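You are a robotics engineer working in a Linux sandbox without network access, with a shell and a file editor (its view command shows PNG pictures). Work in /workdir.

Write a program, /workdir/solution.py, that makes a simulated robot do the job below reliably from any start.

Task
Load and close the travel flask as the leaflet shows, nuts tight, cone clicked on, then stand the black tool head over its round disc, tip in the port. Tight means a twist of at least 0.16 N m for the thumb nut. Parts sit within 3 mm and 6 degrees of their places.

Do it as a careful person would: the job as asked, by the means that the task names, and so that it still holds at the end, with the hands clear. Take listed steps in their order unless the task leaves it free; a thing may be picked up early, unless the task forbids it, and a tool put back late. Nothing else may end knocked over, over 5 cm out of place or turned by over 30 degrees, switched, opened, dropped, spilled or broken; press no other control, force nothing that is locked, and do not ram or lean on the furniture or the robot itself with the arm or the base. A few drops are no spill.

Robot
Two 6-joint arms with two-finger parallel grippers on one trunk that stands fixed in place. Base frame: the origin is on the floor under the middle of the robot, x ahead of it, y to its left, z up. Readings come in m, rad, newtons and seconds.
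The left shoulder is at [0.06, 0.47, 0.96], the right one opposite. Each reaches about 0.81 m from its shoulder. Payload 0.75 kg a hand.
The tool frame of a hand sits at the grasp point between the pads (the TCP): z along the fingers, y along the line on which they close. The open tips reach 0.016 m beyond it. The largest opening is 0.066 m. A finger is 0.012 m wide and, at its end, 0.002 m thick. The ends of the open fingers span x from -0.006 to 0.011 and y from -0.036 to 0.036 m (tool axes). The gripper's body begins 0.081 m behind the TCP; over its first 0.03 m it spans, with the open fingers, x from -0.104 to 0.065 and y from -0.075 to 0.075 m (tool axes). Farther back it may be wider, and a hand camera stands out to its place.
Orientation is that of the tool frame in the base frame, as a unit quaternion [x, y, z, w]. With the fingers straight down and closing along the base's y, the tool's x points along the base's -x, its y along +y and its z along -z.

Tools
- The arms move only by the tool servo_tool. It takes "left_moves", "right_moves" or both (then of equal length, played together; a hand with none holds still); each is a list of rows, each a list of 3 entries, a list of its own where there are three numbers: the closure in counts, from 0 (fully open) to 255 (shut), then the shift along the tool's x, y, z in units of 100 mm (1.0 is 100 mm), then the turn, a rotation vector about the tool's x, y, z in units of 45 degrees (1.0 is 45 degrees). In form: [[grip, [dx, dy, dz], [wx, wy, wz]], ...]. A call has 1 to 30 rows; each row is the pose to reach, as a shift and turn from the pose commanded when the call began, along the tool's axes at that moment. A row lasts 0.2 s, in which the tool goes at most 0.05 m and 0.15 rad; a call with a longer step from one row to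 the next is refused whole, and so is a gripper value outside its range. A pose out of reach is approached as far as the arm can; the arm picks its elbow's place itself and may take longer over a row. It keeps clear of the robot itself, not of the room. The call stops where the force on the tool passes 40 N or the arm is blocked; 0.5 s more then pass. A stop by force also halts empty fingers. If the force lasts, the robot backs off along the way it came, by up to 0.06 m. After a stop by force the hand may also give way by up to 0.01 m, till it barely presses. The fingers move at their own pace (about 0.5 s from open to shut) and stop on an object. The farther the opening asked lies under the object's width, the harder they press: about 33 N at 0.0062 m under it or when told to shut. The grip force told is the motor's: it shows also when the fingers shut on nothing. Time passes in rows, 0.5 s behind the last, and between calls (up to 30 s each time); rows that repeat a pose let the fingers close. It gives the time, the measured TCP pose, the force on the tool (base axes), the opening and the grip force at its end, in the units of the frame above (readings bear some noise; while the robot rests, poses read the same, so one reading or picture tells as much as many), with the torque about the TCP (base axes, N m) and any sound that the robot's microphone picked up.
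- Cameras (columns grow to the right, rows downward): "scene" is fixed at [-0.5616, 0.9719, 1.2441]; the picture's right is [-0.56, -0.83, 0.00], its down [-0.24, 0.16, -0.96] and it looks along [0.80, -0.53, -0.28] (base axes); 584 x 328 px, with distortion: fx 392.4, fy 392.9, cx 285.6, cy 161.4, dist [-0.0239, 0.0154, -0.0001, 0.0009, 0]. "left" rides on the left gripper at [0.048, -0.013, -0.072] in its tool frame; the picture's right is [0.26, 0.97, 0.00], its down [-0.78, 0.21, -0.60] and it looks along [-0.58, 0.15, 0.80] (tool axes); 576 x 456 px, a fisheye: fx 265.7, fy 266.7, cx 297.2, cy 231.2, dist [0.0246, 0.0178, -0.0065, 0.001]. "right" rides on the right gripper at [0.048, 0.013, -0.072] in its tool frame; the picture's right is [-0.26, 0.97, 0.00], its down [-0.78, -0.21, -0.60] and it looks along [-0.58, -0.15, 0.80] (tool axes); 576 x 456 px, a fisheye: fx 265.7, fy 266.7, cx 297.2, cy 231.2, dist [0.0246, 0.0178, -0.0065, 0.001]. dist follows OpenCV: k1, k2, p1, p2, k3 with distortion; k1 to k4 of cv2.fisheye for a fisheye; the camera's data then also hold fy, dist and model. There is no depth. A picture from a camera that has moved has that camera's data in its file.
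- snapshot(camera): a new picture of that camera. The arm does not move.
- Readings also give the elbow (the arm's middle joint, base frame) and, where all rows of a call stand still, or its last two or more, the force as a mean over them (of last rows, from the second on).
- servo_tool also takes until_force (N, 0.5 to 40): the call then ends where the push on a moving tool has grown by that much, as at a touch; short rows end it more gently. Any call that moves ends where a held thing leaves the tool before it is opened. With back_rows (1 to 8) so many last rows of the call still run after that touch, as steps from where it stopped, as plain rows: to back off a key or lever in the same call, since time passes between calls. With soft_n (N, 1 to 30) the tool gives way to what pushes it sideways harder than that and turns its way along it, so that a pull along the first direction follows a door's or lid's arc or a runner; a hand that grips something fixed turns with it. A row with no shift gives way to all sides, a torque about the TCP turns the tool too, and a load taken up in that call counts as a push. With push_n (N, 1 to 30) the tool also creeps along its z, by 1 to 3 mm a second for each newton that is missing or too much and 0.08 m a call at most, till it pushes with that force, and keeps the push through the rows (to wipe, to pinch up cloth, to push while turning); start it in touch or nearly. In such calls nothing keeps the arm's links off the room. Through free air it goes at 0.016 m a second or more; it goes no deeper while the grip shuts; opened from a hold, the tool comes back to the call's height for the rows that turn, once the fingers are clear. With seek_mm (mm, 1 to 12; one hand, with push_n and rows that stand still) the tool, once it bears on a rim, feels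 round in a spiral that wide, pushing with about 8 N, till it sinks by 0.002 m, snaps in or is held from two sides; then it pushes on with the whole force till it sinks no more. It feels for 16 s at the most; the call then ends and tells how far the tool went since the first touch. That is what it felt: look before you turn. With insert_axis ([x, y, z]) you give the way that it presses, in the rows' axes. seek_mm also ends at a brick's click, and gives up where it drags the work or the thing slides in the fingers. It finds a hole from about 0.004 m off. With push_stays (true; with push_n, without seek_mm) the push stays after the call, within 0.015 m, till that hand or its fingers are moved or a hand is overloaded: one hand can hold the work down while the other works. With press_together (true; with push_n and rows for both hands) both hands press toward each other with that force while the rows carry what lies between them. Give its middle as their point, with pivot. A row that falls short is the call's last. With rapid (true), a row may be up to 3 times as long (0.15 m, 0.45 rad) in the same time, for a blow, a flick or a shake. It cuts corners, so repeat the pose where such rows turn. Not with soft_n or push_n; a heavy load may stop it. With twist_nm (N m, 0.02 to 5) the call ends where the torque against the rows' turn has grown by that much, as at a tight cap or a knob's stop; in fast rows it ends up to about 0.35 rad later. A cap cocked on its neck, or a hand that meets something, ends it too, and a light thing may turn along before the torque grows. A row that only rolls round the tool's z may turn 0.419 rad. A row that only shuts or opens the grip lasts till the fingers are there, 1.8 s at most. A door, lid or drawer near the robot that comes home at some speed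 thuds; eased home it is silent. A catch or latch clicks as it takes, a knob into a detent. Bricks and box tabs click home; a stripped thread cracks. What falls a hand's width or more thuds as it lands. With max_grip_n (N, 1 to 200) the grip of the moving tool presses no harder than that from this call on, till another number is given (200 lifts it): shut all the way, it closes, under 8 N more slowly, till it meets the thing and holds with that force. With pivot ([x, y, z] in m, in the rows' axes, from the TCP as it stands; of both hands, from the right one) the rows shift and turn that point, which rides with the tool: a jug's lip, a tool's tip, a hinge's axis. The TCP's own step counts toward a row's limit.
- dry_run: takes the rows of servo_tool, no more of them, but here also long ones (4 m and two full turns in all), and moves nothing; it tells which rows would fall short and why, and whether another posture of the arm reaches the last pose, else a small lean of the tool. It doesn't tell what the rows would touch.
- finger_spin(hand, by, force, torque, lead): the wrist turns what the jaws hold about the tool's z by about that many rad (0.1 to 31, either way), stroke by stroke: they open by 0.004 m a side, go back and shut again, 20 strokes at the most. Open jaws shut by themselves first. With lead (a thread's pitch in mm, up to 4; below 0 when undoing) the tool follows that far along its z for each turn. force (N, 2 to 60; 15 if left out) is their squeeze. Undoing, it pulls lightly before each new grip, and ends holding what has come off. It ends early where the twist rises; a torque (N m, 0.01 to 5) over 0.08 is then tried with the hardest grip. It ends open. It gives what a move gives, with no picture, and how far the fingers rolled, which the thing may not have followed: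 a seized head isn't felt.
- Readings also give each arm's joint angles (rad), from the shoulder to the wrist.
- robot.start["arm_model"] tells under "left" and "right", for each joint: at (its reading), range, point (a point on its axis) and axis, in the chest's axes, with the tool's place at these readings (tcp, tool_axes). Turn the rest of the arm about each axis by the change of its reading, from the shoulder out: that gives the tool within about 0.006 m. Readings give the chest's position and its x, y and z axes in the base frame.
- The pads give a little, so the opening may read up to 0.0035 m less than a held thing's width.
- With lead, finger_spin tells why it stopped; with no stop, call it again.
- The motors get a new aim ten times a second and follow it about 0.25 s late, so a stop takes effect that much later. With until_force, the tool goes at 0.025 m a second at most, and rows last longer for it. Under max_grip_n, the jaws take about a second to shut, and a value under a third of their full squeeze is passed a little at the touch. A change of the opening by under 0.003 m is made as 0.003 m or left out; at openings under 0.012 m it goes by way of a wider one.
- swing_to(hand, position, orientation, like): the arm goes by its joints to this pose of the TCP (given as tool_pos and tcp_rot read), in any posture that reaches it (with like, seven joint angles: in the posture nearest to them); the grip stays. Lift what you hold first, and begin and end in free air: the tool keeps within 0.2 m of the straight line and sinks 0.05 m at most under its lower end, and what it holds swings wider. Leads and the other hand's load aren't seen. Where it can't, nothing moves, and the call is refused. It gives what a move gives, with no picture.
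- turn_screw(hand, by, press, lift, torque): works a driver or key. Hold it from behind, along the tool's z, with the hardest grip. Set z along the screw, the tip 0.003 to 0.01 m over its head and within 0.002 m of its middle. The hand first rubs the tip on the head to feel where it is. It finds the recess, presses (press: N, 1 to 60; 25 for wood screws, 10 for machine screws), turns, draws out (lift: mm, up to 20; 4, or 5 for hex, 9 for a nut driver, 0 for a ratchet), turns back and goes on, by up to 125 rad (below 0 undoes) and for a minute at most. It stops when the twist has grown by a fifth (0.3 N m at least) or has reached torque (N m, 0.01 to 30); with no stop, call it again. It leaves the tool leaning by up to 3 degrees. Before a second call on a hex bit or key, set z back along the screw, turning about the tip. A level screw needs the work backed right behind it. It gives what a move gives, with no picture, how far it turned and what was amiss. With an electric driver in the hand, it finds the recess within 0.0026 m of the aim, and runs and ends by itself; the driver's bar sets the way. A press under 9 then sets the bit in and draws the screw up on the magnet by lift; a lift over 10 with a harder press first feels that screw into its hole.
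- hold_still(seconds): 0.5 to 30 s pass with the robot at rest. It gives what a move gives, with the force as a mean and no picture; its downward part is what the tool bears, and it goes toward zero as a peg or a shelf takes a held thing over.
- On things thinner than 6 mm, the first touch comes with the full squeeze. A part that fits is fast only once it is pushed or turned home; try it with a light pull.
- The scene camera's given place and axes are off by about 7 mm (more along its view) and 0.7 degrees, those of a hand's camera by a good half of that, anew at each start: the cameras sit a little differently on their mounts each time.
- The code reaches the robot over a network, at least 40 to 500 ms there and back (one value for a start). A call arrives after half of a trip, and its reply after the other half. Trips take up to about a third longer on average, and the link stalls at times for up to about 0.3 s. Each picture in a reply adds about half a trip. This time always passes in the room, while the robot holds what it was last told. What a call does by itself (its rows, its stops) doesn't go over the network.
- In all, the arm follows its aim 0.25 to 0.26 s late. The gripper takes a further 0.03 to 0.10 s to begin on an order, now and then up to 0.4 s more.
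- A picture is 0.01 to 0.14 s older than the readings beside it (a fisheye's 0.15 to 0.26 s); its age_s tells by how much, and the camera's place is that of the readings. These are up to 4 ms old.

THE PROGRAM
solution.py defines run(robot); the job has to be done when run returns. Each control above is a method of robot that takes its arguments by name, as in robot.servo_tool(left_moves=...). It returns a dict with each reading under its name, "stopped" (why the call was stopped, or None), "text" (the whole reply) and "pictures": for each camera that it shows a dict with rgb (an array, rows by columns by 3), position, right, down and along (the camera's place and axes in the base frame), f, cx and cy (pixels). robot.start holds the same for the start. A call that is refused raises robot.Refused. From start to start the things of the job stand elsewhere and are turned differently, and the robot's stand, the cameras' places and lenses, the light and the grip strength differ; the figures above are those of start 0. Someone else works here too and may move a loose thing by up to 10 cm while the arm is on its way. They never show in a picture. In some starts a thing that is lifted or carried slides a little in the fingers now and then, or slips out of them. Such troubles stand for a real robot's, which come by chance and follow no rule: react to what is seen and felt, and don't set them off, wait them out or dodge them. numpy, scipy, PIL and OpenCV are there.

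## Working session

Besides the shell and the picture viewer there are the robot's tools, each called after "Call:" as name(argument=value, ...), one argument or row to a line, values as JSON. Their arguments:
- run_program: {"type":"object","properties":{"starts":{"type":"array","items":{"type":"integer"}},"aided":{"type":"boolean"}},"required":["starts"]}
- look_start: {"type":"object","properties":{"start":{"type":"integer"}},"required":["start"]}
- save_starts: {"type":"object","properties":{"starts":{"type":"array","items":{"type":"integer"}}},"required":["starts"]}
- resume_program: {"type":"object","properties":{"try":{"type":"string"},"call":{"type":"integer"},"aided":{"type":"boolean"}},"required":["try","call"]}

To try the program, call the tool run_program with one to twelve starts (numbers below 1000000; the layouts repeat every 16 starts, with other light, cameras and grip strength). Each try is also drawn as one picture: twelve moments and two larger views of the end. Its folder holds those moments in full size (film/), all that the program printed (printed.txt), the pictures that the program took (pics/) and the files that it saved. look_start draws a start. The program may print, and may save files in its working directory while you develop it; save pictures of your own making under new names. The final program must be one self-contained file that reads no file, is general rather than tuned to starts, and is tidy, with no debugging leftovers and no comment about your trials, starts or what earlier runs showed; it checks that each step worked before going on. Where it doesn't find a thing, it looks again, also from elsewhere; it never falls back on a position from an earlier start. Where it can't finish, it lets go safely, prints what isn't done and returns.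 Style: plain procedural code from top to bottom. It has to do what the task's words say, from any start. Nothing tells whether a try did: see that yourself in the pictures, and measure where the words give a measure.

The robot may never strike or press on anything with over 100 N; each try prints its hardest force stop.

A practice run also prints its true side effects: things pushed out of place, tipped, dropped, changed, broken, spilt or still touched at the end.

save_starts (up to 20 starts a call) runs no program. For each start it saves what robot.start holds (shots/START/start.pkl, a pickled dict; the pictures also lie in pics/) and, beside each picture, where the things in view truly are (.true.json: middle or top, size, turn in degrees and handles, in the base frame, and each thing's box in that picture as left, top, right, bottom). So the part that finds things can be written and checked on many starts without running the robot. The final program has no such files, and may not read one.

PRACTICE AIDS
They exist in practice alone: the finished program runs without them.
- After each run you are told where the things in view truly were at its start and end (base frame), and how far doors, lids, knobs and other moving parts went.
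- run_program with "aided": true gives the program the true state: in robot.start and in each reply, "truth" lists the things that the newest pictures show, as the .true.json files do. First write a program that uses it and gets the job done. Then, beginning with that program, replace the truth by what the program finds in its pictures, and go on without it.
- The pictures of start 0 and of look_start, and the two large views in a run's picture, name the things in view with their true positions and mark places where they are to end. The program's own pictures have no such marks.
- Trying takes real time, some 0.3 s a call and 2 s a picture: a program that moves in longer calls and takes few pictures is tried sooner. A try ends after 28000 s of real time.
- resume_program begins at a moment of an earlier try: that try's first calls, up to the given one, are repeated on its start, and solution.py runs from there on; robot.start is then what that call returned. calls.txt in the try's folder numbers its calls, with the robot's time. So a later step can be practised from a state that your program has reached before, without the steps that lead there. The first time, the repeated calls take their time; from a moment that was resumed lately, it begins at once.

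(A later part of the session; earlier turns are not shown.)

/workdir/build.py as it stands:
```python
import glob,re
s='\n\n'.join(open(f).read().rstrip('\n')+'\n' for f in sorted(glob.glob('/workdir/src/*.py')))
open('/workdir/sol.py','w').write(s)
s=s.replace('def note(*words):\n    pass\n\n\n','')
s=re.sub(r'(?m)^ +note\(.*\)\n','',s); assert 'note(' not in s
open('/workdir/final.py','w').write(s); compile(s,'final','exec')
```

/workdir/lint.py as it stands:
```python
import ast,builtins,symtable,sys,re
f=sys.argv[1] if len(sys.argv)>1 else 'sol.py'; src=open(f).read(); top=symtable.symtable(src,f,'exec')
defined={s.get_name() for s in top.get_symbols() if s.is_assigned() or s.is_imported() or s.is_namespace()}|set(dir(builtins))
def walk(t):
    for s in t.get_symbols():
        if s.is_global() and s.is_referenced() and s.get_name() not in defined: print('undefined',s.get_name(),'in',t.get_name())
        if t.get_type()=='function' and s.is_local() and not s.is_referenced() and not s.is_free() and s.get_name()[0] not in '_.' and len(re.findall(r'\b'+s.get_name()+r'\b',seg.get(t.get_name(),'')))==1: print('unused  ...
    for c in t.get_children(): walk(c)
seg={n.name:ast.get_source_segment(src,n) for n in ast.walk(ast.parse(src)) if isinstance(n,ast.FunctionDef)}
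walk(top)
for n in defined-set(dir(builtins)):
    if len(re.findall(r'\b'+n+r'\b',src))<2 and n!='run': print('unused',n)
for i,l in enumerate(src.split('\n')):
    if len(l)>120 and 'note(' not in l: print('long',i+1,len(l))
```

View /workdir/v/a.jpg

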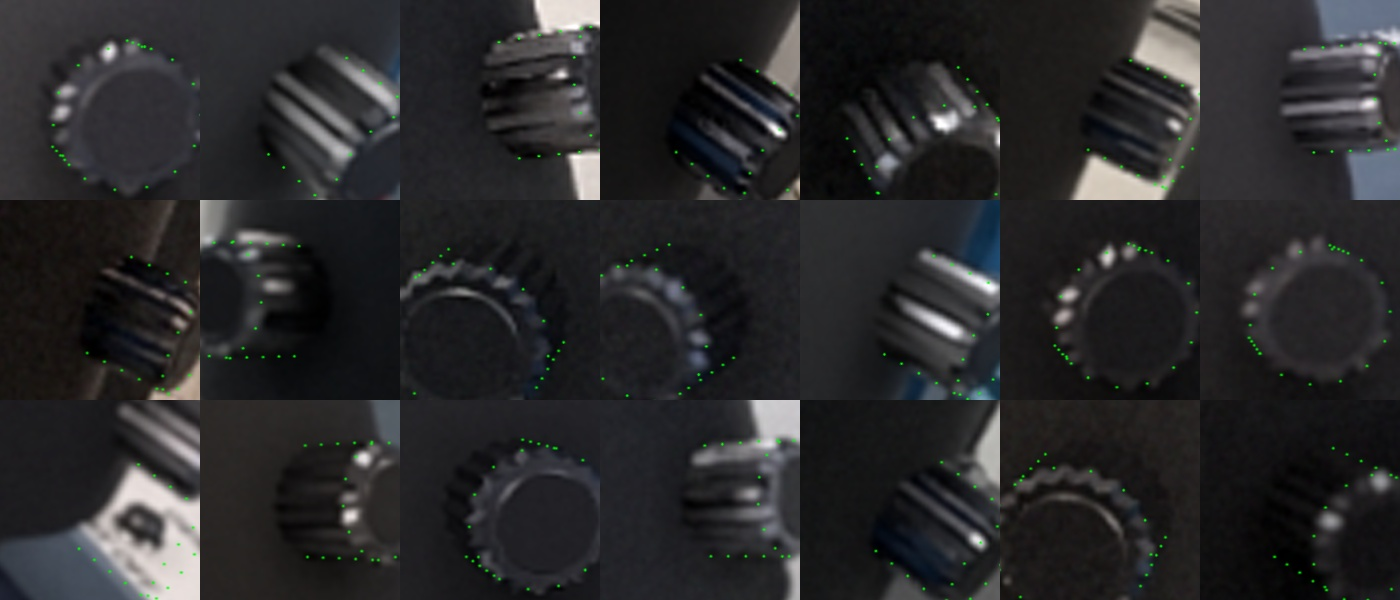

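Call:
run_program(
  starts=[144,145,146,147,148,150,151,152,154,156,158,159],
  aided=true,
)

```text
start 144: the program ran to its end; ended at 1312 s after 570 calls; force stops 0; side effects: none; picture: runs/033_start144/film.png
truly, at the start (base frame, m): orange mini puck middle [0.44, -0.128, 0.83], turned -180.0 degrees; purple mini puck middle [0.51, -0.209, 0.828], turned 44.0 degrees; teal mini puck middle [0.337, -0.16, 0.83], turned -90.0 degrees; small ring lid middle [0.415, 0.405, 0.814], turned -90.0 degrees; small round disc middle [0.46, -0.005, 0.818], turned -90.0 degrees; tool head middle [0.605, -0.004, 0.825], turned 147.0 degrees; thumb nut middle [0.292, -0.094, 0.812], turned 88.0 degrees; thumb nut middle [0.498, -0.115, 0.815], turned -50.0 degrees; port cone middle [0.347, 0.025, 0.821], turned -90.0 degrees; x-ray lamp middle [0.564, -0.3, 0.885], turned -90.0 degrees; right shutter lamp middle [0.549, -0.376, 0.885], turned -90.0 degrees; left shutter lamp middle [0.602, -0.223, 0.885], turned -90.0 degrees; travel flask middle [0.415, 0.18, 0.864], turned -90.0 degrees; flask board middle [0.415, 0.155, 0.808], turned -90.0 degrees; left mirror knob middle [0.69, -0.237, 1.039], turned to 0.0 degrees (shut -150.0, open 150.0); small spot lamp middle [0.598, -0.515, 0.943], turned -90.0 degrees
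truly, at the end (base frame, m): small ring lid middle [0.413, 0.18, 0.902], turned -91.0 degrees; small round disc middle [0.412, 0.18, 0.912], turned 48.0 degrees; tool head middle [0.414, 0.176, 0.985], turned 116.0 degrees; thumb nut middle [0.411, 0.097, 0.915], turned -126.0 degrees; thumb nut middle [0.414, 0.263, 0.915], turned -19.0 degrees; port cone middle [0.412, 0.18, 0.924], turned -16.0 degrees; right shutter lamp middle [0.549, -0.376, 0.885], turned -90.0 degrees; small spot lamp middle [0.598, -0.515, 0.943], turned -90.0 degrees; x-ray lamp middle [0.564, -0.3, 0.885], turned -90.0 degrees; right mirror knob middle [0.695, -0.453, 1.033], turned to 40.0 degrees (shut -150.0, open 150.0); flask leaflet middle [0.434, 0.759, 0.933], turned -91.0 degrees; travel flask middle [0.412, 0.18, 0.864], turned -91.0 degrees; red sample puck middle [0.61, 0.44, 0.812], turned -90.0 degrees; left shutter lamp middle [0.602, -0.223, 0.885], turned -90.0 degrees; blue sample pin middle [0.63, 0.434, 0.831], turned -90.0 degrees
truly, parts that move: left mirror knob turns from -150 (shut) to 150 (open) degrees: 0 at the start, 0 to 0 on the way, 0 at the end; cream cable tag turns from -70 (shut) to 70 (open) degrees: -0 at the start, -0 to -0 on the way, -0 at the end; yellow cable tag turns from -70 (shut) to 70 (open) degrees: 0 at the start, 0 to 0 on the way, 0 at the end; right mirror knob turns from -150 (shut) to 150 (open) degrees: 40 at the start, 40 to 40 on the way, 40 at the end; scan button slides from 0 (shut) to 3 (open) mm: -0 at the start, -0 to -0 on the way, -0 at the end; right shutter button slides from 0 (shut) to 3 (open) mm: -0 at the start, -0 to -0 on the way, -0 at the end; left shutter button slides from 0 (shut) to 3 (open) mm: -0 at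 the start, -0 to -0 on the way, -0 at the end; x-ray start button slides from 0 (shut) to 3 (open) mm: -0 at the start, -0 to -0 on the way, -0 at the end
ALL DONE

start 145: the program ran to its end; ended at 1435 s after 582 calls; force stops 0; side effects: none; picture: runs/033_start145/film.png
truly, at the start (base frame, m): orange mini puck middle [0.411, -0.291, 0.83], turned 126.0 degrees; purple mini puck middle [0.299, -0.312, 0.827], turned -100.0 degrees; teal mini puck middle [0.298, -0.202, 0.829], turned 102.0 degrees; small ring lid middle [0.415, 0.305, 0.814], turned -90.0 degrees; small round disc middle [0.46, -0.105, 0.818], turned -90.0 degrees; tool head middle [0.605, -0.104, 0.825], turned 147.0 degrees; thumb nut middle [0.31, -0.133, 0.815], turned 150.0 degrees; thumb nut middle [0.4, -0.214, 0.815], turned 115.0 degrees; port cone middle [0.347, -0.075, 0.821], turned -90.0 degrees; travel flask middle [0.415, 0.08, 0.864], turned -90.0 degrees; flask board middle [0.415, 0.055, 0.808], turned -90.0 degrees; x-ray lamp middle [0.563, -0.4, 0.885], turned -90.0 degrees; left shutter lamp middle [0.602, -0.323, 0.885], turned -90.0 degrees; right shutter lamp middle [0.549, -0.476, 0.885], turned -90.0 degrees; left mirror knob middle [0.69, -0.338, 1.039], turned to 0.0 degrees (shut -150.0, open 150.0)
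truly, at the end (base frame, m): small ring lid middle [0.415, 0.079, 0.902], turned -91.0 degrees; small round disc middle [0.415, 0.078, 0.912], turned 166.0 degrees; tool head middle [0.419, 0.077, 0.985], turned 170.0 degrees; thumb nut middle [0.415, -0.004, 0.915], turned 14.0 degrees; thumb nut middle [0.415, 0.162, 0.915], turned 15.0 degrees; port cone middle [0.415, 0.078, 0.924], turned -30.0 degrees; right shutter lamp middle [0.549, -0.476, 0.885], turned -90.0 degrees; x-ray lamp middle [0.563, -0.4, 0.885], turned -90.0 degrees; flask leaflet middle [0.425, 0.662, 0.933], turned -91.0 degrees; small spot lamp middle [0.598, -0.616, 0.943], turned -90.0 degrees; cream cable tag middle [0.368, -0.654, 0.834], turned to -0.0 degrees (shut -70.0, open 70.0); yellow cable tag middle [0.381, -0.648, 0.825], turned to 0.0 degrees (shut -70.0, open 70.0); right mirror knob middle [0.695, -0.554, 1.033], turned to 40.0 degrees (shut -150.0, open 150.0); left shutter lamp middle [0.602, -0.323, 0.885], turned -90.0 degrees; yellow sample pin middle [0.598, 0.357, 0.831], turned -90.0 degrees; green sample pin middle [0.62, 0.429, 0.831], turned -90.0 degrees
truly, parts that move: left mirror knob turns from -150 (shut) to 150 (open) degrees: 0 at the start, 0 to 0 on the way, 0 at the end; cream cable tag turns from -70 (shut) to 70 (open) degrees: -0 at the start, -0 to -0 on the way, -0 at the end; yellow cable tag turns from -70 (shut) to 70 (open) degrees: 0 at the start, 0 to 0 on the way, 0 at the end; x-ray off button slides from 0 (shut) to 3 (open) mm: -0 at the start, -0 to -0 on the way, -0 at the end; right mirror knob turns from -150 (shut) to 150 (open) degrees: 40 at the start, 40 to 40 on the way, 40 at the end; scan button slides from 0 (shut) to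 3 (open) mm: -0 at the start, -0 to -0 on the way, -0 at the end; right shutter button slides from 0 (shut) to 3 (open) mm: -0 at the start, -0 to -0 on the way, -0 at the end; left shutter button slides from 0 (shut) to 3 (open) mm: -0 at the start, -0 to -0 on the way, -0 at the end
ALL DONE

start 146: the program ran to its end; ended at 1817 s after 755 calls; force stops 0; side effects: none; picture: runs/033_start146/film.png
truly, at the start (base frame, m): orange mini puck middle [0.515, -0.26, 0.83], turned -90.0 degrees; purple mini puck middle [0.582, -0.218, 0.83], turned 81.0 degrees; teal mini puck middle [0.406, -0.282, 0.83], turned 167.0 degrees; small ring lid middle [0.515, 0.305, 0.814], turned -90.0 degrees; small round disc middle [0.56, -0.105, 0.818], turned -90.0 degrees; tool head middle [0.705, -0.104, 0.825], turned 147.0 degrees; thumb nut middle [0.413, -0.157, 0.815], turned -52.0 degrees; thumb nut middle [0.467, -0.197, 0.815], turned -90.0 degrees; port cone middle [0.447, -0.075, 0.821], turned -90.0 degrees; travel flask middle [0.515, 0.08, 0.864], turned -90.0 degrees; flask board middle [0.515, 0.055, 0.808], turned -90.0 degrees; x-ray lamp middle [0.663, -0.4, 0.885], turned -90.0 degrees
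truly, at the end (base frame, m): small ring lid middle [0.515, 0.078, 0.902], turned -90.0 degrees; small round disc middle [0.515, 0.077, 0.912], turned -136.0 degrees; tool head middle [0.516, 0.073, 0.985], turned 93.0 degrees; thumb nut middle [0.514, -0.005, 0.915], turned -22.0 degrees; thumb nut middle [0.515, 0.161, 0.915], turned -57.0 degrees; port cone middle [0.515, 0.077, 0.924], turned -60.0 degrees; flask leaflet middle [0.532, 0.642, 0.933], turned -94.0 degrees; right shutter lamp middle [0.649, -0.476, 0.885], turned -90.0 degrees; cream cable tag middle [0.468, -0.654, 0.834], turned to -0.0 degrees (shut -70.0, open 70.0); yellow cable tag middle [0.481, -0.648, 0.825], turned to 0.0 degrees (shut -70.0, open 70.0); x-ray lamp middle [0.663, -0.4, 0.885], turned -90.0 degrees; small spot lamp middle [0.698, -0.616, 0.943], turned -90.0 degrees
truly, parts that move: cream cable tag turns from -70 (shut) to 70 (open) degrees: -0 at the start, -0 to -0 on the way, -0 at the end; yellow cable tag turns from -70 (shut) to 70 (open) degrees: 0 at the start, 0 to 0 on the way, 0 at the end; x-ray off button slides from 0 (shut) to 3 (open) mm: -0 at the start, -0 to -0 on the way, -0 at the end; x-ray start button slides from 0 (shut) to 3 (open) mm: -0 at the start, -0 to -0 on the way, -0 at the end; left mirror knob turns from -150 (shut) to 150 (open) degrees: 0 at the start, 0 to 0 on the way, 0 at the end; scan button slides from 0 (shut) to 3 (open) mm: -0 at the start, -0 to -0 on the way, -0 at the end; right shutter button slides from 0 (shut) to 3 (open) mm: -0 at the start, -0 to -0 on the way, -0 at the end; voltage dial turns from 0 (shut) to 270 (open) degrees: 270 at the start, 270 to 270 on the way, 270 at the end
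ALL DONE

start 147: the program ran to its end; ended at 1267 s after 564 calls; force stops 0; side effects: none; picture: runs/033_start147/film.png
truly, at the start (base frame, m): orange mini puck middle [0.415, -0.16, 0.83], turned -90.0 degrees; purple mini puck middle [0.537, -0.18, 0.828], turned -33.0 degrees; teal mini puck middle [0.337, -0.16, 0.83], turned -90.0 degrees; small ring lid middle [0.415, 0.405, 0.814], turned -90.0 degrees; small round disc middle [0.46, -0.005, 0.818], turned -90.0 degrees; tool head middle [0.605, -0.004, 0.825], turned 147.0 degrees; thumb nut middle [0.295, -0.057, 0.81], turned -112.0 degrees; thumb nut middle [0.412, -0.105, 0.815], turned 0.0 degrees; port cone middle [0.313, 0.034, 0.821], turned -95.0 degrees; travel flask middle [0.415, 0.18, 0.864], turned -90.0 degrees; flask board middle [0.415, 0.155, 0.808], turned -90.0 degrees; x-ray lamp middle [0.564, -0.3, 0.885], turned -90.0 degrees; left shutter lamp middle [0.602, -0.223, 0.885], turned -90.0 degrees; right shutter lamp middle [0.549, -0.376, 0.885], turned -90.0 degrees; left mirror knob middle [0.69, -0.238, 1.039], turned to 0.0 degrees (shut -150.0, open 150.0); small spot lamp middle [0.598, -0.516, 0.943], turned -90.0 degrees
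truly, at the end (base frame, m): small ring lid middle [0.413, 0.182, 0.902], turned -90.0 degrees; small round disc middle [0.412, 0.182, 0.912], turned 45.0 degrees; tool head middle [0.412, 0.187, 0.985], turned -93.0 degrees; thumb nut middle [0.412, 0.098, 0.915], turned -119.0 degrees; thumb nut middle [0.412, 0.264, 0.915], turned -22.0 degrees; port cone middle [0.412, 0.182, 0.924], turned -65.0 degrees; cream cable tag middle [0.368, -0.554, 0.834], turned to -0.0 degrees (shut -70.0, open 70.0); right shutter lamp middle [0.549, -0.376, 0.885], turned -90.0 degrees; small spot lamp middle [0.598, -0.516, 0.943], turned -90.0 degrees; yellow cable tag middle [0.381, -0.548, 0.825], turned to 0.0 degrees (shut -70.0, open 70.0); x-ray lamp middle [0.564, -0.3, 0.885], turned -90.0 degrees; right mirror knob middle [0.695, -0.454, 1.033], turned to 40.0 degrees (shut -150.0, open 150.0); flask leaflet middle [0.392, 0.744, 0.933], turned -90.0 degrees; travel flask middle [0.412, 0.181, 0.864], turned -90.0 degrees; left shutter lamp middle [0.602, -0.223, 0.885], turned -90.0 degrees; red sample puck middle [0.61, 0.44, 0.812], turned -90.0 degrees
truly, parts that move: left mirror knob turns from -150 (shut) to 150 (open) degrees: 0 at the start, 0 to 0 on the way, 0 at the end; cream cable tag turns from -70 (shut) to 70 (open) degrees: -0 at the start, -0 to -0 on the way, -0 at the end; yellow cable tag turns from -70 (shut) to 70 (open) degrees: 0 at the start, 0 to 0 on the way, 0 at the end; x-ray off button slides from 0 (shut) to 3 (open) mm: -0 at the start, -0 to -0 on the way, -0 at the end; right mirror knob turns from -150 (shut) to 150 (open) degrees: 40 at the start, 40 to 40 on the way, 40 at the end; scan button slides from 0 (shut) to 3 (open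) mm: -0 at the start, -0 to -0 on the way, -0 at the end; right shutter button slides from 0 (shut) to 3 (open) mm: -0 at the start, -0 to -0 on the way, -0 at the end; left shutter button slides from 0 (shut) to 3 (open) mm: -0 at the start, -0 to -0 on the way, -0 at the end
ALL DONE

start 148: the program ran to its end; ended at 2099 s after 839 calls; force stops 0; side effects: none; picture: runs/033_start148/film.png
truly, at the start (base frame, m): orange mini puck middle [0.465, -0.21, 0.83], turned -90.0 degrees; purple mini puck middle [0.536, -0.221, 0.83], turned -77.0 degrees; teal mini puck middle [0.377, -0.265, 0.827], turned 93.0 degrees; small ring lid middle [0.465, 0.355, 0.814], turned -90.0 degrees; small round disc middle [0.51, -0.055, 0.818], turned -90.0 degrees; tool head middle [0.655, -0.054, 0.825], turned 147.0 degrees; thumb nut middle [0.357, -0.201, 0.815], turned 156.0 degrees; thumb nut middle [0.538, -0.147, 0.815], turned -142.0 degrees; port cone middle [0.377, -0.016, 0.821], turned 17.0 degrees; travel flask middle [0.465, 0.13, 0.864], turned -90.0 degrees; x-ray lamp middle [0.614, -0.35, 0.885], turned -90.0 degrees; flask board middle [0.465, 0.105, 0.808], turned -90.0 degrees; left shutter lamp middle [0.652, -0.273, 0.885], turned -90.0 degrees; right shutter lamp middle [0.599, -0.426, 0.885], turned -90.0 degrees; left mirror knob middle [0.74, -0.287, 1.039], turned to 0.0 degrees (shut -150.0, open 150.0); cream cable tag middle [0.418, -0.604, 0.834], turned to -0.0 degrees (shut -70.0, open 70.0)
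truly, at the end (base frame, m): small ring lid middle [0.461, 0.13, 0.902], turned -93.0 degrees; small round disc middle [0.461, 0.129, 0.912], turned -64.0 degrees; tool head middle [0.461, 0.125, 0.985], turned 84.0 degrees; thumb nut middle [0.457, 0.047, 0.915], turned 58.0 degrees; thumb nut middle [0.466, 0.212, 0.915], turned 7.0 degrees; port cone middle [0.461, 0.129, 0.924], turned 89.0 degrees; cream cable tag middle [0.418, -0.604, 0.834], turned to -0.0 degrees (shut -70.0, open 70.0); right shutter lamp middle [0.599, -0.426, 0.885], turned -90.0 degrees; yellow cable tag middle [0.431, -0.598, 0.825], turned to 0.0 degrees (shut -70.0, open 70.0); flask leaflet middle [0.489, 0.694, 0.933], turned -90.0 degrees; x-ray lamp middle [0.614, -0.35, 0.885], turned -90.0 degrees; small spot lamp middle [0.648, -0.565, 0.943], turned -90.0 degrees; right mirror knob middle [0.745, -0.503, 1.033], turned to 40.0 degrees (shut -150.0, open 150.0); left shutter lamp middle [0.652, -0.273, 0.885], turned -90.0 degrees
truly, parts that move: left mirror knob turns from -150 (shut) to 150 (open) degrees: 0 at the start, 0 to 0 on the way, 0 at the end; cream cable tag turns from -70 (shut) to 70 (open) degrees: -0 at the start, -0 to -0 on the way, -0 at the end; yellow cable tag turns from -70 (shut) to 70 (open) degrees: 0 at the start, 0 to 0 on the way, 0 at the end; x-ray off button slides from 0 (shut) to 3 (open) mm: -0 at the start, -0 to -0 on the way, -0 at the end; right mirror knob turns from -150 (shut) to 150 (open) degrees: 40 at the start, 40 to 40 on the way, 40 at the end; scan button slides from 0 (shut) to 3 (open) mm: -0 at the start, -0 to -0 on the way, -0 at the end; right shutter button slides from 0 (shut) to 3 (open) mm: -0 at the start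, -0 to -0 on the way, -0 at the end; left shutter button slides from 0 (shut) to 3 (open) mm: -0 at the start, -0 to -0 on the way, -0 at the end
ALL DONE

start 150: the program ran to its end; ended at 1328 s after 603 calls; force stops 0; side effects: none; picture: runs/033_start150/film.png
truly, at the start (base frame, m): orange mini puck middle [0.415, -0.16, 0.83], turned -90.0 degrees; purple mini puck middle [0.486, -0.209, 0.828], turned 68.0 degrees; teal mini puck middle [0.307, -0.12, 0.83], turned 178.0 degrees; small ring lid middle [0.415, 0.405, 0.814], turned -90.0 degrees; small round disc middle [0.484, 0.006, 0.818], turned -173.0 degrees; tool head middle [0.605, -0.004, 0.825], turned 147.0 degrees; thumb nut middle [0.379, -0.052, 0.815], turned 90.0 degrees; thumb nut middle [0.489, -0.133, 0.815], turned 151.0 degrees; port cone middle [0.306, 0.022, 0.821], turned 179.0 degrees; travel flask middle [0.415, 0.18, 0.864], turned -90.0 degrees; flask board middle [0.415, 0.155, 0.808], turned -90.0 degrees; x-ray lamp middle [0.564, -0.3, 0.885], turned -90.0 degrees; left shutter lamp middle [0.602, -0.223, 0.885], turned -90.0 degrees; right shutter lamp middle [0.549, -0.376, 0.885], turned -90.0 degrees
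truly, at the end (base frame, m): small ring lid middle [0.408, 0.181, 0.902], turned -94.0 degrees; small round disc middle [0.409, 0.181, 0.912], turned -177.0 degrees; tool head middle [0.408, 0.184, 0.985], turned -79.0 degrees; thumb nut middle [0.414, 0.264, 0.915], turned 104.0 degrees; thumb nut middle [0.404, 0.098, 0.915], turned 127.0 degrees; port cone middle [0.409, 0.181, 0.924], turned -172.0 degrees; cream cable tag middle [0.368, -0.554, 0.834], turned to -0.0 degrees (shut -70.0, open 70.0); right shutter lamp middle [0.549, -0.376, 0.885], turned -90.0 degrees; small spot lamp middle [0.598, -0.515, 0.943], turned -90.0 degrees; yellow cable tag middle [0.381, -0.548, 0.825], turned to 0.0 degrees (shut -70.0, open 70.0); x-ray lamp middle [0.564, -0.3, 0.885], turned -90.0 degrees; right mirror knob middle [0.695, -0.453, 1.033], turned to 40.0 degrees (shut -150.0, open 150.0); flask leaflet middle [0.422, 0.748, 0.933], turned -90.0 degrees; travel flask middle [0.409, 0.181, 0.864], turned -93.0 degrees; left shutter lamp middle [0.602, -0.223, 0.885], turned -90.0 degrees; red sample puck middle [0.61, 0.44, 0.812], turned -90.0 degrees
truly, parts that move: cream cable tag turns from -70 (shut) to 70 (open) degrees: -0 at the start, -0 to -0 on the way, -0 at the end; yellow cable tag turns from -70 (shut) to 70 (open) degrees: 0 at the start, 0 to 0 on the way, 0 at the end; scan button slides from 0 (shut) to 3 (open) mm: -0 at the start, -0 to -0 on the way, -0 at the end; right shutter button slides from 0 (shut) to 3 (open) mm: -0 at the start, -0 to -0 on the way, -0 at the end; left shutter button slides from 0 (shut) to 3 (open) mm: -0 at the start, -0 to -0 on the way, -0 at the end; x-ray start button slides from 0 (shut) to 3 (open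) mm: -0 at the start, -0 to -0 on the way, -0 at the end; x-ray off button slides from 0 (shut) to 3 (open) mm: -0 at the start, -0 to -0 on the way, -0 at the end; table top drawer slides from 0 (shut) to 340 (open) mm: 0 at the start, 0 to 0 on the way, 0 at the end
ALL DONE

start 151: the program ran to its end; ended at 1593 s after 657 calls; force stops 0; side effects: none; picture: runs/033_start151/film.png
truly, at the start (base frame, m): orange mini puck middle [0.483, -0.315, 0.827], turned 117.0 degrees; purple mini puck middle [0.564, -0.264, 0.83], turned 180.0 degrees; teal mini puck middle [0.367, -0.267, 0.83], turned 30.0 degrees; small ring lid middle [0.465, 0.305, 0.814], turned -90.0 degrees; small round disc middle [0.517, -0.134, 0.818], turned -160.0 degrees; tool head middle [0.655, -0.104, 0.825], turned 147.0 degrees; thumb nut middle [0.393, -0.145, 0.815], turned -90.0 degrees; thumb nut middle [0.372, -0.194, 0.815], turned 52.0 degrees; port cone middle [0.397, -0.075, 0.821], turned -90.0 degrees; travel flask middle [0.465, 0.08, 0.864], turned -90.0 degrees; flask board middle [0.465, 0.055, 0.808], turned -90.0 degrees; x-ray lamp middle [0.613, -0.4, 0.885], turned -90.0 degrees
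truly, at the end (base frame, m): small ring lid middle [0.461, 0.074, 0.902], turned -95.0 degrees; small round disc middle [0.46, 0.074, 0.912], turned 120.0 degrees; tool head middle [0.458, 0.07, 0.985], turned 61.0 degrees; thumb nut middle [0.454, -0.009, 0.915], turned 40.0 degrees; thumb nut middle [0.468, 0.156, 0.915], turned -27.0 degrees; port cone middle [0.46, 0.074, 0.924], turned -65.0 degrees; flask leaflet middle [0.46, 0.653, 0.933], turned -91.0 degrees; right shutter lamp middle [0.599, -0.476, 0.885], turned -90.0 degrees; x-ray lamp middle [0.613, -0.4, 0.885], turned -90.0 degrees; cream cable tag middle [0.418, -0.654, 0.834], turned to -0.0 degrees (shut -70.0, open 70.0); yellow cable tag middle [0.431, -0.648, 0.825], turned to 0.0 degrees (shut -70.0, open 70.0); small spot lamp middle [0.648, -0.616, 0.943], turned -90.0 degrees; left shutter lamp middle [0.652, -0.323, 0.885], turned -90.0 degrees; right mirror knob middle [0.745, -0.554, 1.033], turned to 40.0 degrees (shut -150.0, open 150.0); left mirror knob middle [0.74, -0.338, 1.039], turned to 0.0 degrees (shut -150.0, open 150.0)
truly, parts that move: cream cable tag turns from -70 (shut) to 70 (open) degrees: -0 at the start, -0 to -0 on the way, -0 at the end; yellow cable tag turns from -70 (shut) to 70 (open) degrees: 0 at the start, 0 to 0 on the way, 0 at the end; x-ray off button slides from 0 (shut) to 3 (open) mm: -0 at the start, -0 to -0 on the way, -0 at the end; x-ray start button slides from 0 (shut) to 3 (open) mm: -0 at the start, -0 to -0 on the way, -0 at the end; right mirror knob turns from -150 (shut) to 150 (open) degrees: 40 at the start, 40 to 40 on the way, 40 at the end; left mirror knob turns from -150 (shut) to 150 (open) degrees: 0 at the start, 0 to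 0 on the way, 0 at the end; scan button slides from 0 (shut) to 3 (open) mm: -0 at the start, -0 to -0 on the way, -0 at the end; right shutter button slides from 0 (shut) to 3 (open) mm: -0 at the start, -0 to -0 on the way, -0 at the end
ALL DONE

start 152: the program ran to its end; ended at 1448 s after 659 calls; force stops 0; side effects: none; picture: runs/033_start152/film.png
truly, at the start (base frame, m): orange mini puck middle [0.472, -0.211, 0.828], turned -9.0 degrees; purple mini puck middle [0.569, -0.115, 0.83], turned 79.0 degrees; teal mini puck middle [0.382, -0.197, 0.83], turned 149.0 degrees; small ring lid middle [0.465, 0.405, 0.814], turned -90.0 degrees; small round disc middle [0.51, -0.005, 0.818], turned -90.0 degrees; tool head middle [0.655, -0.004, 0.825], turned 147.0 degrees; thumb nut middle [0.347, -0.058, 0.81], turned 134.0 degrees; thumb nut middle [0.502, -0.086, 0.815], turned 180.0 degrees; port cone middle [0.397, 0.025, 0.821], turned -90.0 degrees; travel flask middle [0.465, 0.18, 0.864], turned -90.0 degrees; flask board middle [0.465, 0.155, 0.808], turned -90.0 degrees; x-ray lamp middle [0.614, -0.3, 0.885], turned -90.0 degrees; left shutter lamp middle [0.652, -0.223, 0.885], turned -90.0 degrees; right shutter lamp middle [0.599, -0.376, 0.885], turned -90.0 degrees; left mirror knob middle [0.74, -0.238, 1.039], turned to 0.0 degrees (shut -150.0, open 150.0)
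truly, at the end (base frame, m): small ring lid middle [0.462, 0.181, 0.902], turned -90.0 degrees; small round disc middle [0.461, 0.182, 0.912], turned 120.0 degrees; tool head middle [0.463, 0.186, 0.985], turned -120.0 degrees; thumb nut middle [0.463, 0.264, 0.915], turned 90.0 degrees; thumb nut middle [0.462, 0.098, 0.915], turned -131.0 degrees; port cone middle [0.461, 0.182, 0.924], turned -15.0 degrees; cream cable tag middle [0.418, -0.554, 0.834], turned to -0.0 degrees (shut -70.0, open 70.0); yellow cable tag middle [0.431, -0.548, 0.825], turned to 0.0 degrees (shut -70.0, open 70.0); right shutter lamp middle [0.599, -0.376, 0.885], turned -90.0 degrees; small spot lamp middle [0.648, -0.516, 0.943], turned -90.0 degrees; x-ray lamp middle [0.614, -0.3, 0.885], turned -90.0 degrees; right mirror knob middle [0.745, -0.454, 1.033], turned to 40.0 degrees (shut -150.0, open 150.0); flask leaflet middle [0.473, 0.767, 0.933], turned -86.0 degrees; travel flask middle [0.463, 0.181, 0.864], turned -90.0 degrees
truly, parts that move: left mirror knob turns from -150 (shut) to 150 (open) degrees: 0 at the start, 0 to 0 on the way, 0 at the end; cream cable tag turns from -70 (shut) to 70 (open) degrees: -0 at the start, -0 to -0 on the way, -0 at the end; yellow cable tag turns from -70 (shut) to 70 (open) degrees: 0 at the start, 0 to 0 on the way, 0 at the end; right mirror knob turns from -150 (shut) to 150 (open) degrees: 40 at the start, 40 to 40 on the way, 40 at the end; scan button slides from 0 (shut) to 3 (open) mm: -0 at the start, -0 to -0 on the way, -0 at the end; right shutter button slides from 0 (shut) to 3 (open) mm: -0 at the start, -0 to -0 on the way, -0 at the end; left shutter button slides from 0 (shut) to 3 (open) mm: -0 at the start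, -0 to -0 on the way, -0 at the end; x-ray off button slides from 0 (shut) to 3 (open) mm: -0 at the start, -0 to -0 on the way, -0 at the end
ALL DONE

start 154: the program ran to its end; ended at 1958 s after 857 calls; force stops 0; side effects: none; picture: runs/033_start154/film.png
truly, at the start (base frame, m): orange mini puck middle [0.515, -0.26, 0.83], turned -90.0 degrees; purple mini puck middle [0.634, -0.291, 0.828], turned 77.0 degrees; teal mini puck middle [0.412, -0.279, 0.83], turned -28.0 degrees; small ring lid middle [0.515, 0.305, 0.814], turned -90.0 degrees; small round disc middle [0.564, -0.141, 0.818], turned -2.0 degrees; tool head middle [0.705, -0.104, 0.825], turned 147.0 degrees; thumb nut middle [0.472, -0.18, 0.815], turned 29.0 degrees; thumb nut middle [0.395, -0.206, 0.809], turned -24.0 degrees; port cone middle [0.447, -0.075, 0.821], turned -90.0 degrees; right shutter lamp middle [0.649, -0.476, 0.885], turned -90.0 degrees; travel flask middle [0.515, 0.08, 0.864], turned -90.0 degrees; x-ray lamp middle [0.664, -0.4, 0.885], turned -90.0 degrees; flask board middle [0.515, 0.055, 0.808], turned -90.0 degrees; left shutter lamp middle [0.702, -0.323, 0.885], turned -90.0 degrees; cream cable tag middle [0.468, -0.654, 0.834], turned to -0.0 degrees (shut -70.0, open 70.0); yellow cable tag middle [0.481, -0.648, 0.825], turned to 0.0 degrees (shut -70.0, open 70.0)
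truly, at the end (base frame, m): small ring lid middle [0.512, 0.077, 0.902], turned -94.0 degrees; small round disc middle [0.512, 0.076, 0.912], turned -19.0 degrees; tool head middle [0.512, 0.072, 0.985], turned 92.0 degrees; thumb nut middle [0.517, 0.16, 0.915], turned -107.0 degrees; thumb nut middle [0.504, -0.005, 0.915], turned 102.0 degrees; port cone middle [0.512, 0.076, 0.924], turned -49.0 degrees; flask leaflet middle [0.539, 0.646, 0.933], turned -90.0 degrees; right shutter lamp middle [0.649, -0.476, 0.885], turned -90.0 degrees; cream cable tag middle [0.468, -0.654, 0.834], turned to -0.0 degrees (shut -70.0, open 70.0); yellow cable tag middle [0.481, -0.648, 0.825], turned to 0.0 degrees (shut -70.0, open 70.0); x-ray lamp middle [0.664, -0.4, 0.885], turned -90.0 degrees; small spot lamp middle [0.698, -0.615, 0.943], turned -90.0 degrees
truly, parts that move: cream cable tag turns from -70 (shut) to 70 (open) degrees: -0 at the start, -0 to -0 on the way, -0 at the end; yellow cable tag turns from -70 (shut) to 70 (open) degrees: 0 at the start, 0 to 0 on the way, 0 at the end; x-ray off button slides from 0 (shut) to 3 (open) mm: -0 at the start, -0 to -0 on the way, -0 at the end; x-ray start button slides from 0 (shut) to 3 (open) mm: -0 at the start, -0 to -0 on the way, -0 at the end; left shutter button slides from 0 (shut) to 3 (open) mm: -0 at the start, -0 to -0 on the way, -0 at the end; left mirror knob turns from -150 (shut) to 150 (open) degrees: 0 at the start, 0 to 0 on the way, 0 at the end; scan button slides from 0 (shut) to 3 (open) mm: -0 at the start, -0 to -0 on the way, -0 at the end; right shutter button slides from 0 (shut) to 3 (open) mm: -0 at the start, -0 to -0 on the way, -0 at the end
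ALL DONE

start 156: the program ran to its end; ended at 1577 s after 623 calls; force stops 0; side effects: none; picture: runs/033_start156/film.png
truly, at the start (base frame, m): orange mini puck middle [0.415, -0.26, 0.83], turned -90.0 degrees; purple mini puck middle [0.493, -0.26, 0.83], turned -90.0 degrees; teal mini puck middle [0.337, -0.26, 0.83], turned -90.0 degrees; small ring lid middle [0.415, 0.305, 0.814], turned -90.0 degrees; small round disc middle [0.46, -0.105, 0.818], turned -90.0 degrees; tool head middle [0.605, -0.104, 0.825], turned 147.0 degrees; thumb nut middle [0.313, -0.137, 0.815], turned -38.0 degrees; thumb nut middle [0.488, -0.209, 0.815], turned 83.0 degrees; port cone middle [0.306, -0.067, 0.821], turned -154.0 degrees; x-ray lamp middle [0.563, -0.4, 0.885], turned -90.0 degrees; left shutter lamp middle [0.602, -0.323, 0.885], turned -90.0 degrees; travel flask middle [0.415, 0.08, 0.864], turned -90.0 degrees; right shutter lamp middle [0.549, -0.476, 0.885], turned -90.0 degrees; flask board middle [0.415, 0.055, 0.808], turned -90.0 degrees; left mirror knob middle [0.69, -0.338, 1.039], turned to 0.0 degrees (shut -150.0, open 150.0); small spot lamp middle [0.598, -0.616, 0.943], turned -90.0 degrees
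truly, at the end (base frame, m): small ring lid middle [0.415, 0.076, 0.902], turned -93.0 degrees; small round disc middle [0.414, 0.075, 0.912], turned -137.0 degrees; tool head middle [0.418, 0.073, 0.985], turned 142.0 degrees; thumb nut middle [0.412, -0.006, 0.915], turned 149.0 degrees; thumb nut middle [0.417, 0.16, 0.915], turned -3.0 degrees; port cone middle [0.414, 0.075, 0.924], turned 52.0 degrees; right shutter lamp middle [0.549, -0.476, 0.885], turned -90.0 degrees; x-ray lamp middle [0.563, -0.4, 0.885], turned -90.0 degrees; flask leaflet middle [0.399, 0.665, 0.933], turned -86.0 degrees; small spot lamp middle [0.598, -0.616, 0.943], turned -90.0 degrees; cream cable tag middle [0.368, -0.654, 0.834], turned to -0.0 degrees (shut -70.0, open 70.0); yellow cable tag middle [0.381, -0.648, 0.825], turned to 0.0 degrees (shut -70.0, open 70.0); right mirror knob middle [0.695, -0.554, 1.033], turned to 40.0 degrees (shut -150.0, open 150.0); left shutter lamp middle [0.602, -0.323, 0.885], turned -90.0 degrees; left mirror knob middle [0.69, -0.338, 1.039], turned to 0.0 degrees (shut -150.0, open 150.0); yellow sample pin middle [0.598, 0.357, 0.831], turned -90.0 degrees
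truly, parts that move: left mirror knob turns from -150 (shut) to 150 (open) degrees: 0 at the start, 0 to 0 on the way, 0 at the end; cream cable tag turns from -70 (shut) to 70 (open) degrees: -0 at the start, -0 to -0 on the way, -0 at the end; yellow cable tag turns from -70 (shut) to 70 (open) degrees: 0 at the start, 0 to 0 on the way, 0 at the end; x-ray off button slides from 0 (shut) to 3 (open) mm: -0 at the start, -0 to -0 on the way, -0 at the end; right mirror knob turns from -150 (shut) to 150 (open) degrees: 40 at the start, 40 to 40 on the way, 40 at the end; scan button slides from 0 (shut) to 3 (open) mm: -0 at the start, -0 to -0 on the way, -0 at the end; right shutter button slides from 0 (shut) to 3 (open) mm: -0 at the start, -0 to -0 on the way, -0 at the end; left shutter button slides from 0 (shut) to 3 (open) mm: -0 at the start, -0 to -0 on the way, -0 at the end
ALL DONE

start 158: the program ran to its end; ended at 1490 s after 654 calls; force stops 0; side effects: none; picture: runs/033_start158/film.png
truly, at the start (base frame, m): orange mini puck middle [0.465, -0.16, 0.83], turned -90.0 degrees; purple mini puck middle [0.55, -0.196, 0.83], turned -4.0 degrees; teal mini puck middle [0.376, -0.209, 0.828], turned 26.0 degrees; small ring lid middle [0.465, 0.405, 0.814], turned -90.0 degrees; small round disc middle [0.513, -0.048, 0.818], turned 7.0 degrees; tool head middle [0.655, -0.004, 0.825], turned 147.0 degrees; thumb nut middle [0.346, -0.034, 0.811], turned 60.0 degrees; thumb nut middle [0.417, -0.067, 0.815], turned 22.0 degrees; port cone middle [0.397, 0.025, 0.821], turned -90.0 degrees; travel flask middle [0.465, 0.18, 0.864], turned -90.0 degrees; flask board middle [0.465, 0.155, 0.808], turned -90.0 degrees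; x-ray lamp middle [0.614, -0.3, 0.885], turned -90.0 degrees; left shutter lamp middle [0.652, -0.223, 0.885], turned -90.0 degrees; right shutter lamp middle [0.599, -0.376, 0.885], turned -90.0 degrees
truly, at the end (base frame, m): small ring lid middle [0.461, 0.181, 0.902], turned -92.0 degrees; small round disc middle [0.46, 0.181, 0.912], turned 109.0 degrees; tool head middle [0.458, 0.177, 0.985], turned 45.0 degrees; thumb nut middle [0.457, 0.098, 0.915], turned 143.0 degrees; thumb nut middle [0.464, 0.264, 0.915], turned 37.0 degrees; port cone middle [0.46, 0.181, 0.924], turned -17.0 degrees; right shutter lamp middle [0.599, -0.376, 0.885], turned -90.0 degrees; small spot lamp middle [0.648, -0.515, 0.943], turned -90.0 degrees; x-ray lamp middle [0.614, -0.3, 0.885], turned -90.0 degrees; flask leaflet middle [0.464, 0.758, 0.933], turned -85.0 degrees; right mirror knob middle [0.745, -0.453, 1.033], turned to 40.0 degrees (shut -150.0, open 150.0); travel flask middle [0.46, 0.181, 0.864], turned -92.0 degrees
truly, parts that move: cream cable tag turns from -70 (shut) to 70 (open) degrees: -0 at the start, -0 to -0 on the way, -0 at the end; yellow cable tag turns from -70 (shut) to 70 (open) degrees: 0 at the start, 0 to 0 on the way, 0 at the end; right mirror knob turns from -150 (shut) to 150 (open) degrees: 40 at the start, 40 to 40 on the way, 40 at the end; x-ray off button slides from 0 (shut) to 3 (open) mm: -0 at the start, -0 to -0 on the way, -0 at the end; left mirror knob turns from -150 (shut) to 150 (open) degrees: 0 at the start, 0 to 0 on the way, 0 at the end; scan button slides from 0 (shut) to 3 (open) mm: -0 at the start, -0 to -0 on the way, -0 at the end; right shutter button slides from 0 (shut) to 3 (open) mm: -0 at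 the start, -0 to -0 on the way, -0 at the end; voltage dial turns from 0 (shut) to 270 (open) degrees: 270 at the start, 270 to 270 on the way, 270 at the end
ALL DONE

start 159: the program ran to its end; ended at 1453 s after 650 calls; force stops 0; side effects: none; picture: runs/033_start159/film.png
truly, at the start (base frame, m): orange mini puck middle [0.465, -0.16, 0.83], turned -90.0 degrees; purple mini puck middle [0.549, -0.186, 0.83], turned -177.0 degrees; teal mini puck middle [0.371, -0.158, 0.83], turned -36.0 degrees; small ring lid middle [0.472, 0.426, 0.814], turned -87.0 degrees; small round disc middle [0.507, -0.051, 0.818], turned -5.0 degrees; tool head middle [0.655, -0.004, 0.825], turned 147.0 degrees; thumb nut middle [0.393, -0.045, 0.815], turned -90.0 degrees; thumb nut middle [0.417, -0.097, 0.815], turned -90.0 degrees; port cone middle [0.366, 0.023, 0.821], turned 160.0 degrees; travel flask middle [0.465, 0.18, 0.864], turned -90.0 degrees; flask board middle [0.465, 0.155, 0.808], turned -90.0 degrees; x-ray lamp middle [0.614, -0.3, 0.885], turned -90.0 degrees; left shutter lamp middle [0.652, -0.223, 0.885], turned -90.0 degrees; right shutter lamp middle [0.599, -0.376, 0.885], turned -90.0 degrees
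truly, at the end (base frame, m): small ring lid middle [0.461, 0.18, 0.902], turned -93.0 degrees; small round disc middle [0.46, 0.181, 0.912], turned 98.0 degrees; tool head middle [0.457, 0.179, 0.985], turned 35.0 degrees; thumb nut middle [0.465, 0.263, 0.915], turned -147.0 degrees; thumb nut middle [0.457, 0.097, 0.915], turned -116.0 degrees; port cone middle [0.46, 0.181, 0.924], turned -173.0 degrees; right shutter lamp middle [0.599, -0.376, 0.885], turned -90.0 degrees; small spot lamp middle [0.648, -0.515, 0.943], turned -90.0 degrees; x-ray lamp middle [0.614, -0.3, 0.885], turned -90.0 degrees; flask leaflet middle [0.48, 0.765, 0.933], turned -86.0 degrees; right mirror knob middle [0.745, -0.453, 1.033], turned to 40.0 degrees (shut -150.0, open 150.0); travel flask middle [0.461, 0.18, 0.864], turned -93.0 degrees
truly, parts that move: cream cable tag turns from -70 (shut) to 70 (open) degrees: -0 at the start, -0 to -0 on the way, -0 at the end; yellow cable tag turns from -70 (shut) to 70 (open) degrees: 0 at the start, 0 to 0 on the way, 0 at the end; x-ray off button slides from 0 (shut) to 3 (open) mm: -0 at the start, -0 to -0 on the way, -0 at the end; left shutter button slides from 0 (shut) to 3 (open) mm: -0 at the start, -0 to -0 on the way, -0 at the end; right mirror knob turns from -150 (shut) to 150 (open) degrees: 40 at the start, 40 to 40 on the way, 40 at the end; left mirror knob turns from -150 (shut) to 150 (open) degrees: 0 at the start, 0 to 0 on the way, 0 at the end; scan button slides from 0 (shut) to 3 (open) mm: -0 at the start, -0 to -0 on the way, -0 at the end; right shutter button slides from 0 (shut) to 3 (open) mm: -0 at the start, -0 to -0 on the way, -0 at the end
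ALL DONE
```

```bash
cd /workdir && ls && cat RESUME 2>/dev/null; python3 build.py && python3 lint.py final.py; wc -l final.py; diff -rq src src_033
```

```text
L
N
R
S
T_005_start12.pkl
T_005_start9.pkl
__pycache__
ba.py
ba_cams.pkl
build.py
dev.py
e1.py
e10.py
e2.py
e3.py
e4.py
e5.py
e6.py
e7.py
e8.py
e9.py
ed.py
exp.py
exp_all.py
exp_cal.py
exp_fric.py
f1.py
f2.py
f3.py
f4.py
f5.py
final.py
geo.py
kin.py
lint.py
m1.pkl
m1.py
m10.py
m11.py
m12.py
m13.py
m2.py
m3.py
m4.py
m5.py
m6.py
m7.py
m8.py
m9.py
meas.py
mont.py
mv.py
o0.txt
o1.txt
p1.py
p2.py
p3.py
p4.py
p88.pkl
pics
plot.py
runs
shots
show.py
sol.py
solution.py
solution_dev.py
src
src_026
src_029
src_030
src_031
src_033
start0
t1.py
t10.py
t11.py
t12.py
t13.py
t14.py
t15.py
t16.py
t17.py
t18.py
t19.py
t2.py
t20.py
t21.py
t22.py
t23.py
t24.py
t25.py
t26.py
t27.py
t28.py
t29.py
t3.py
t30.py
t31.py
t32.py
t33.py
t34.py
t35.py
t36.py
t37.py
t4.py
t5.py
t6.py
t7.py
t8.py
t9.py
tomo.py
toolT.pkl
v
2085 final.py
```

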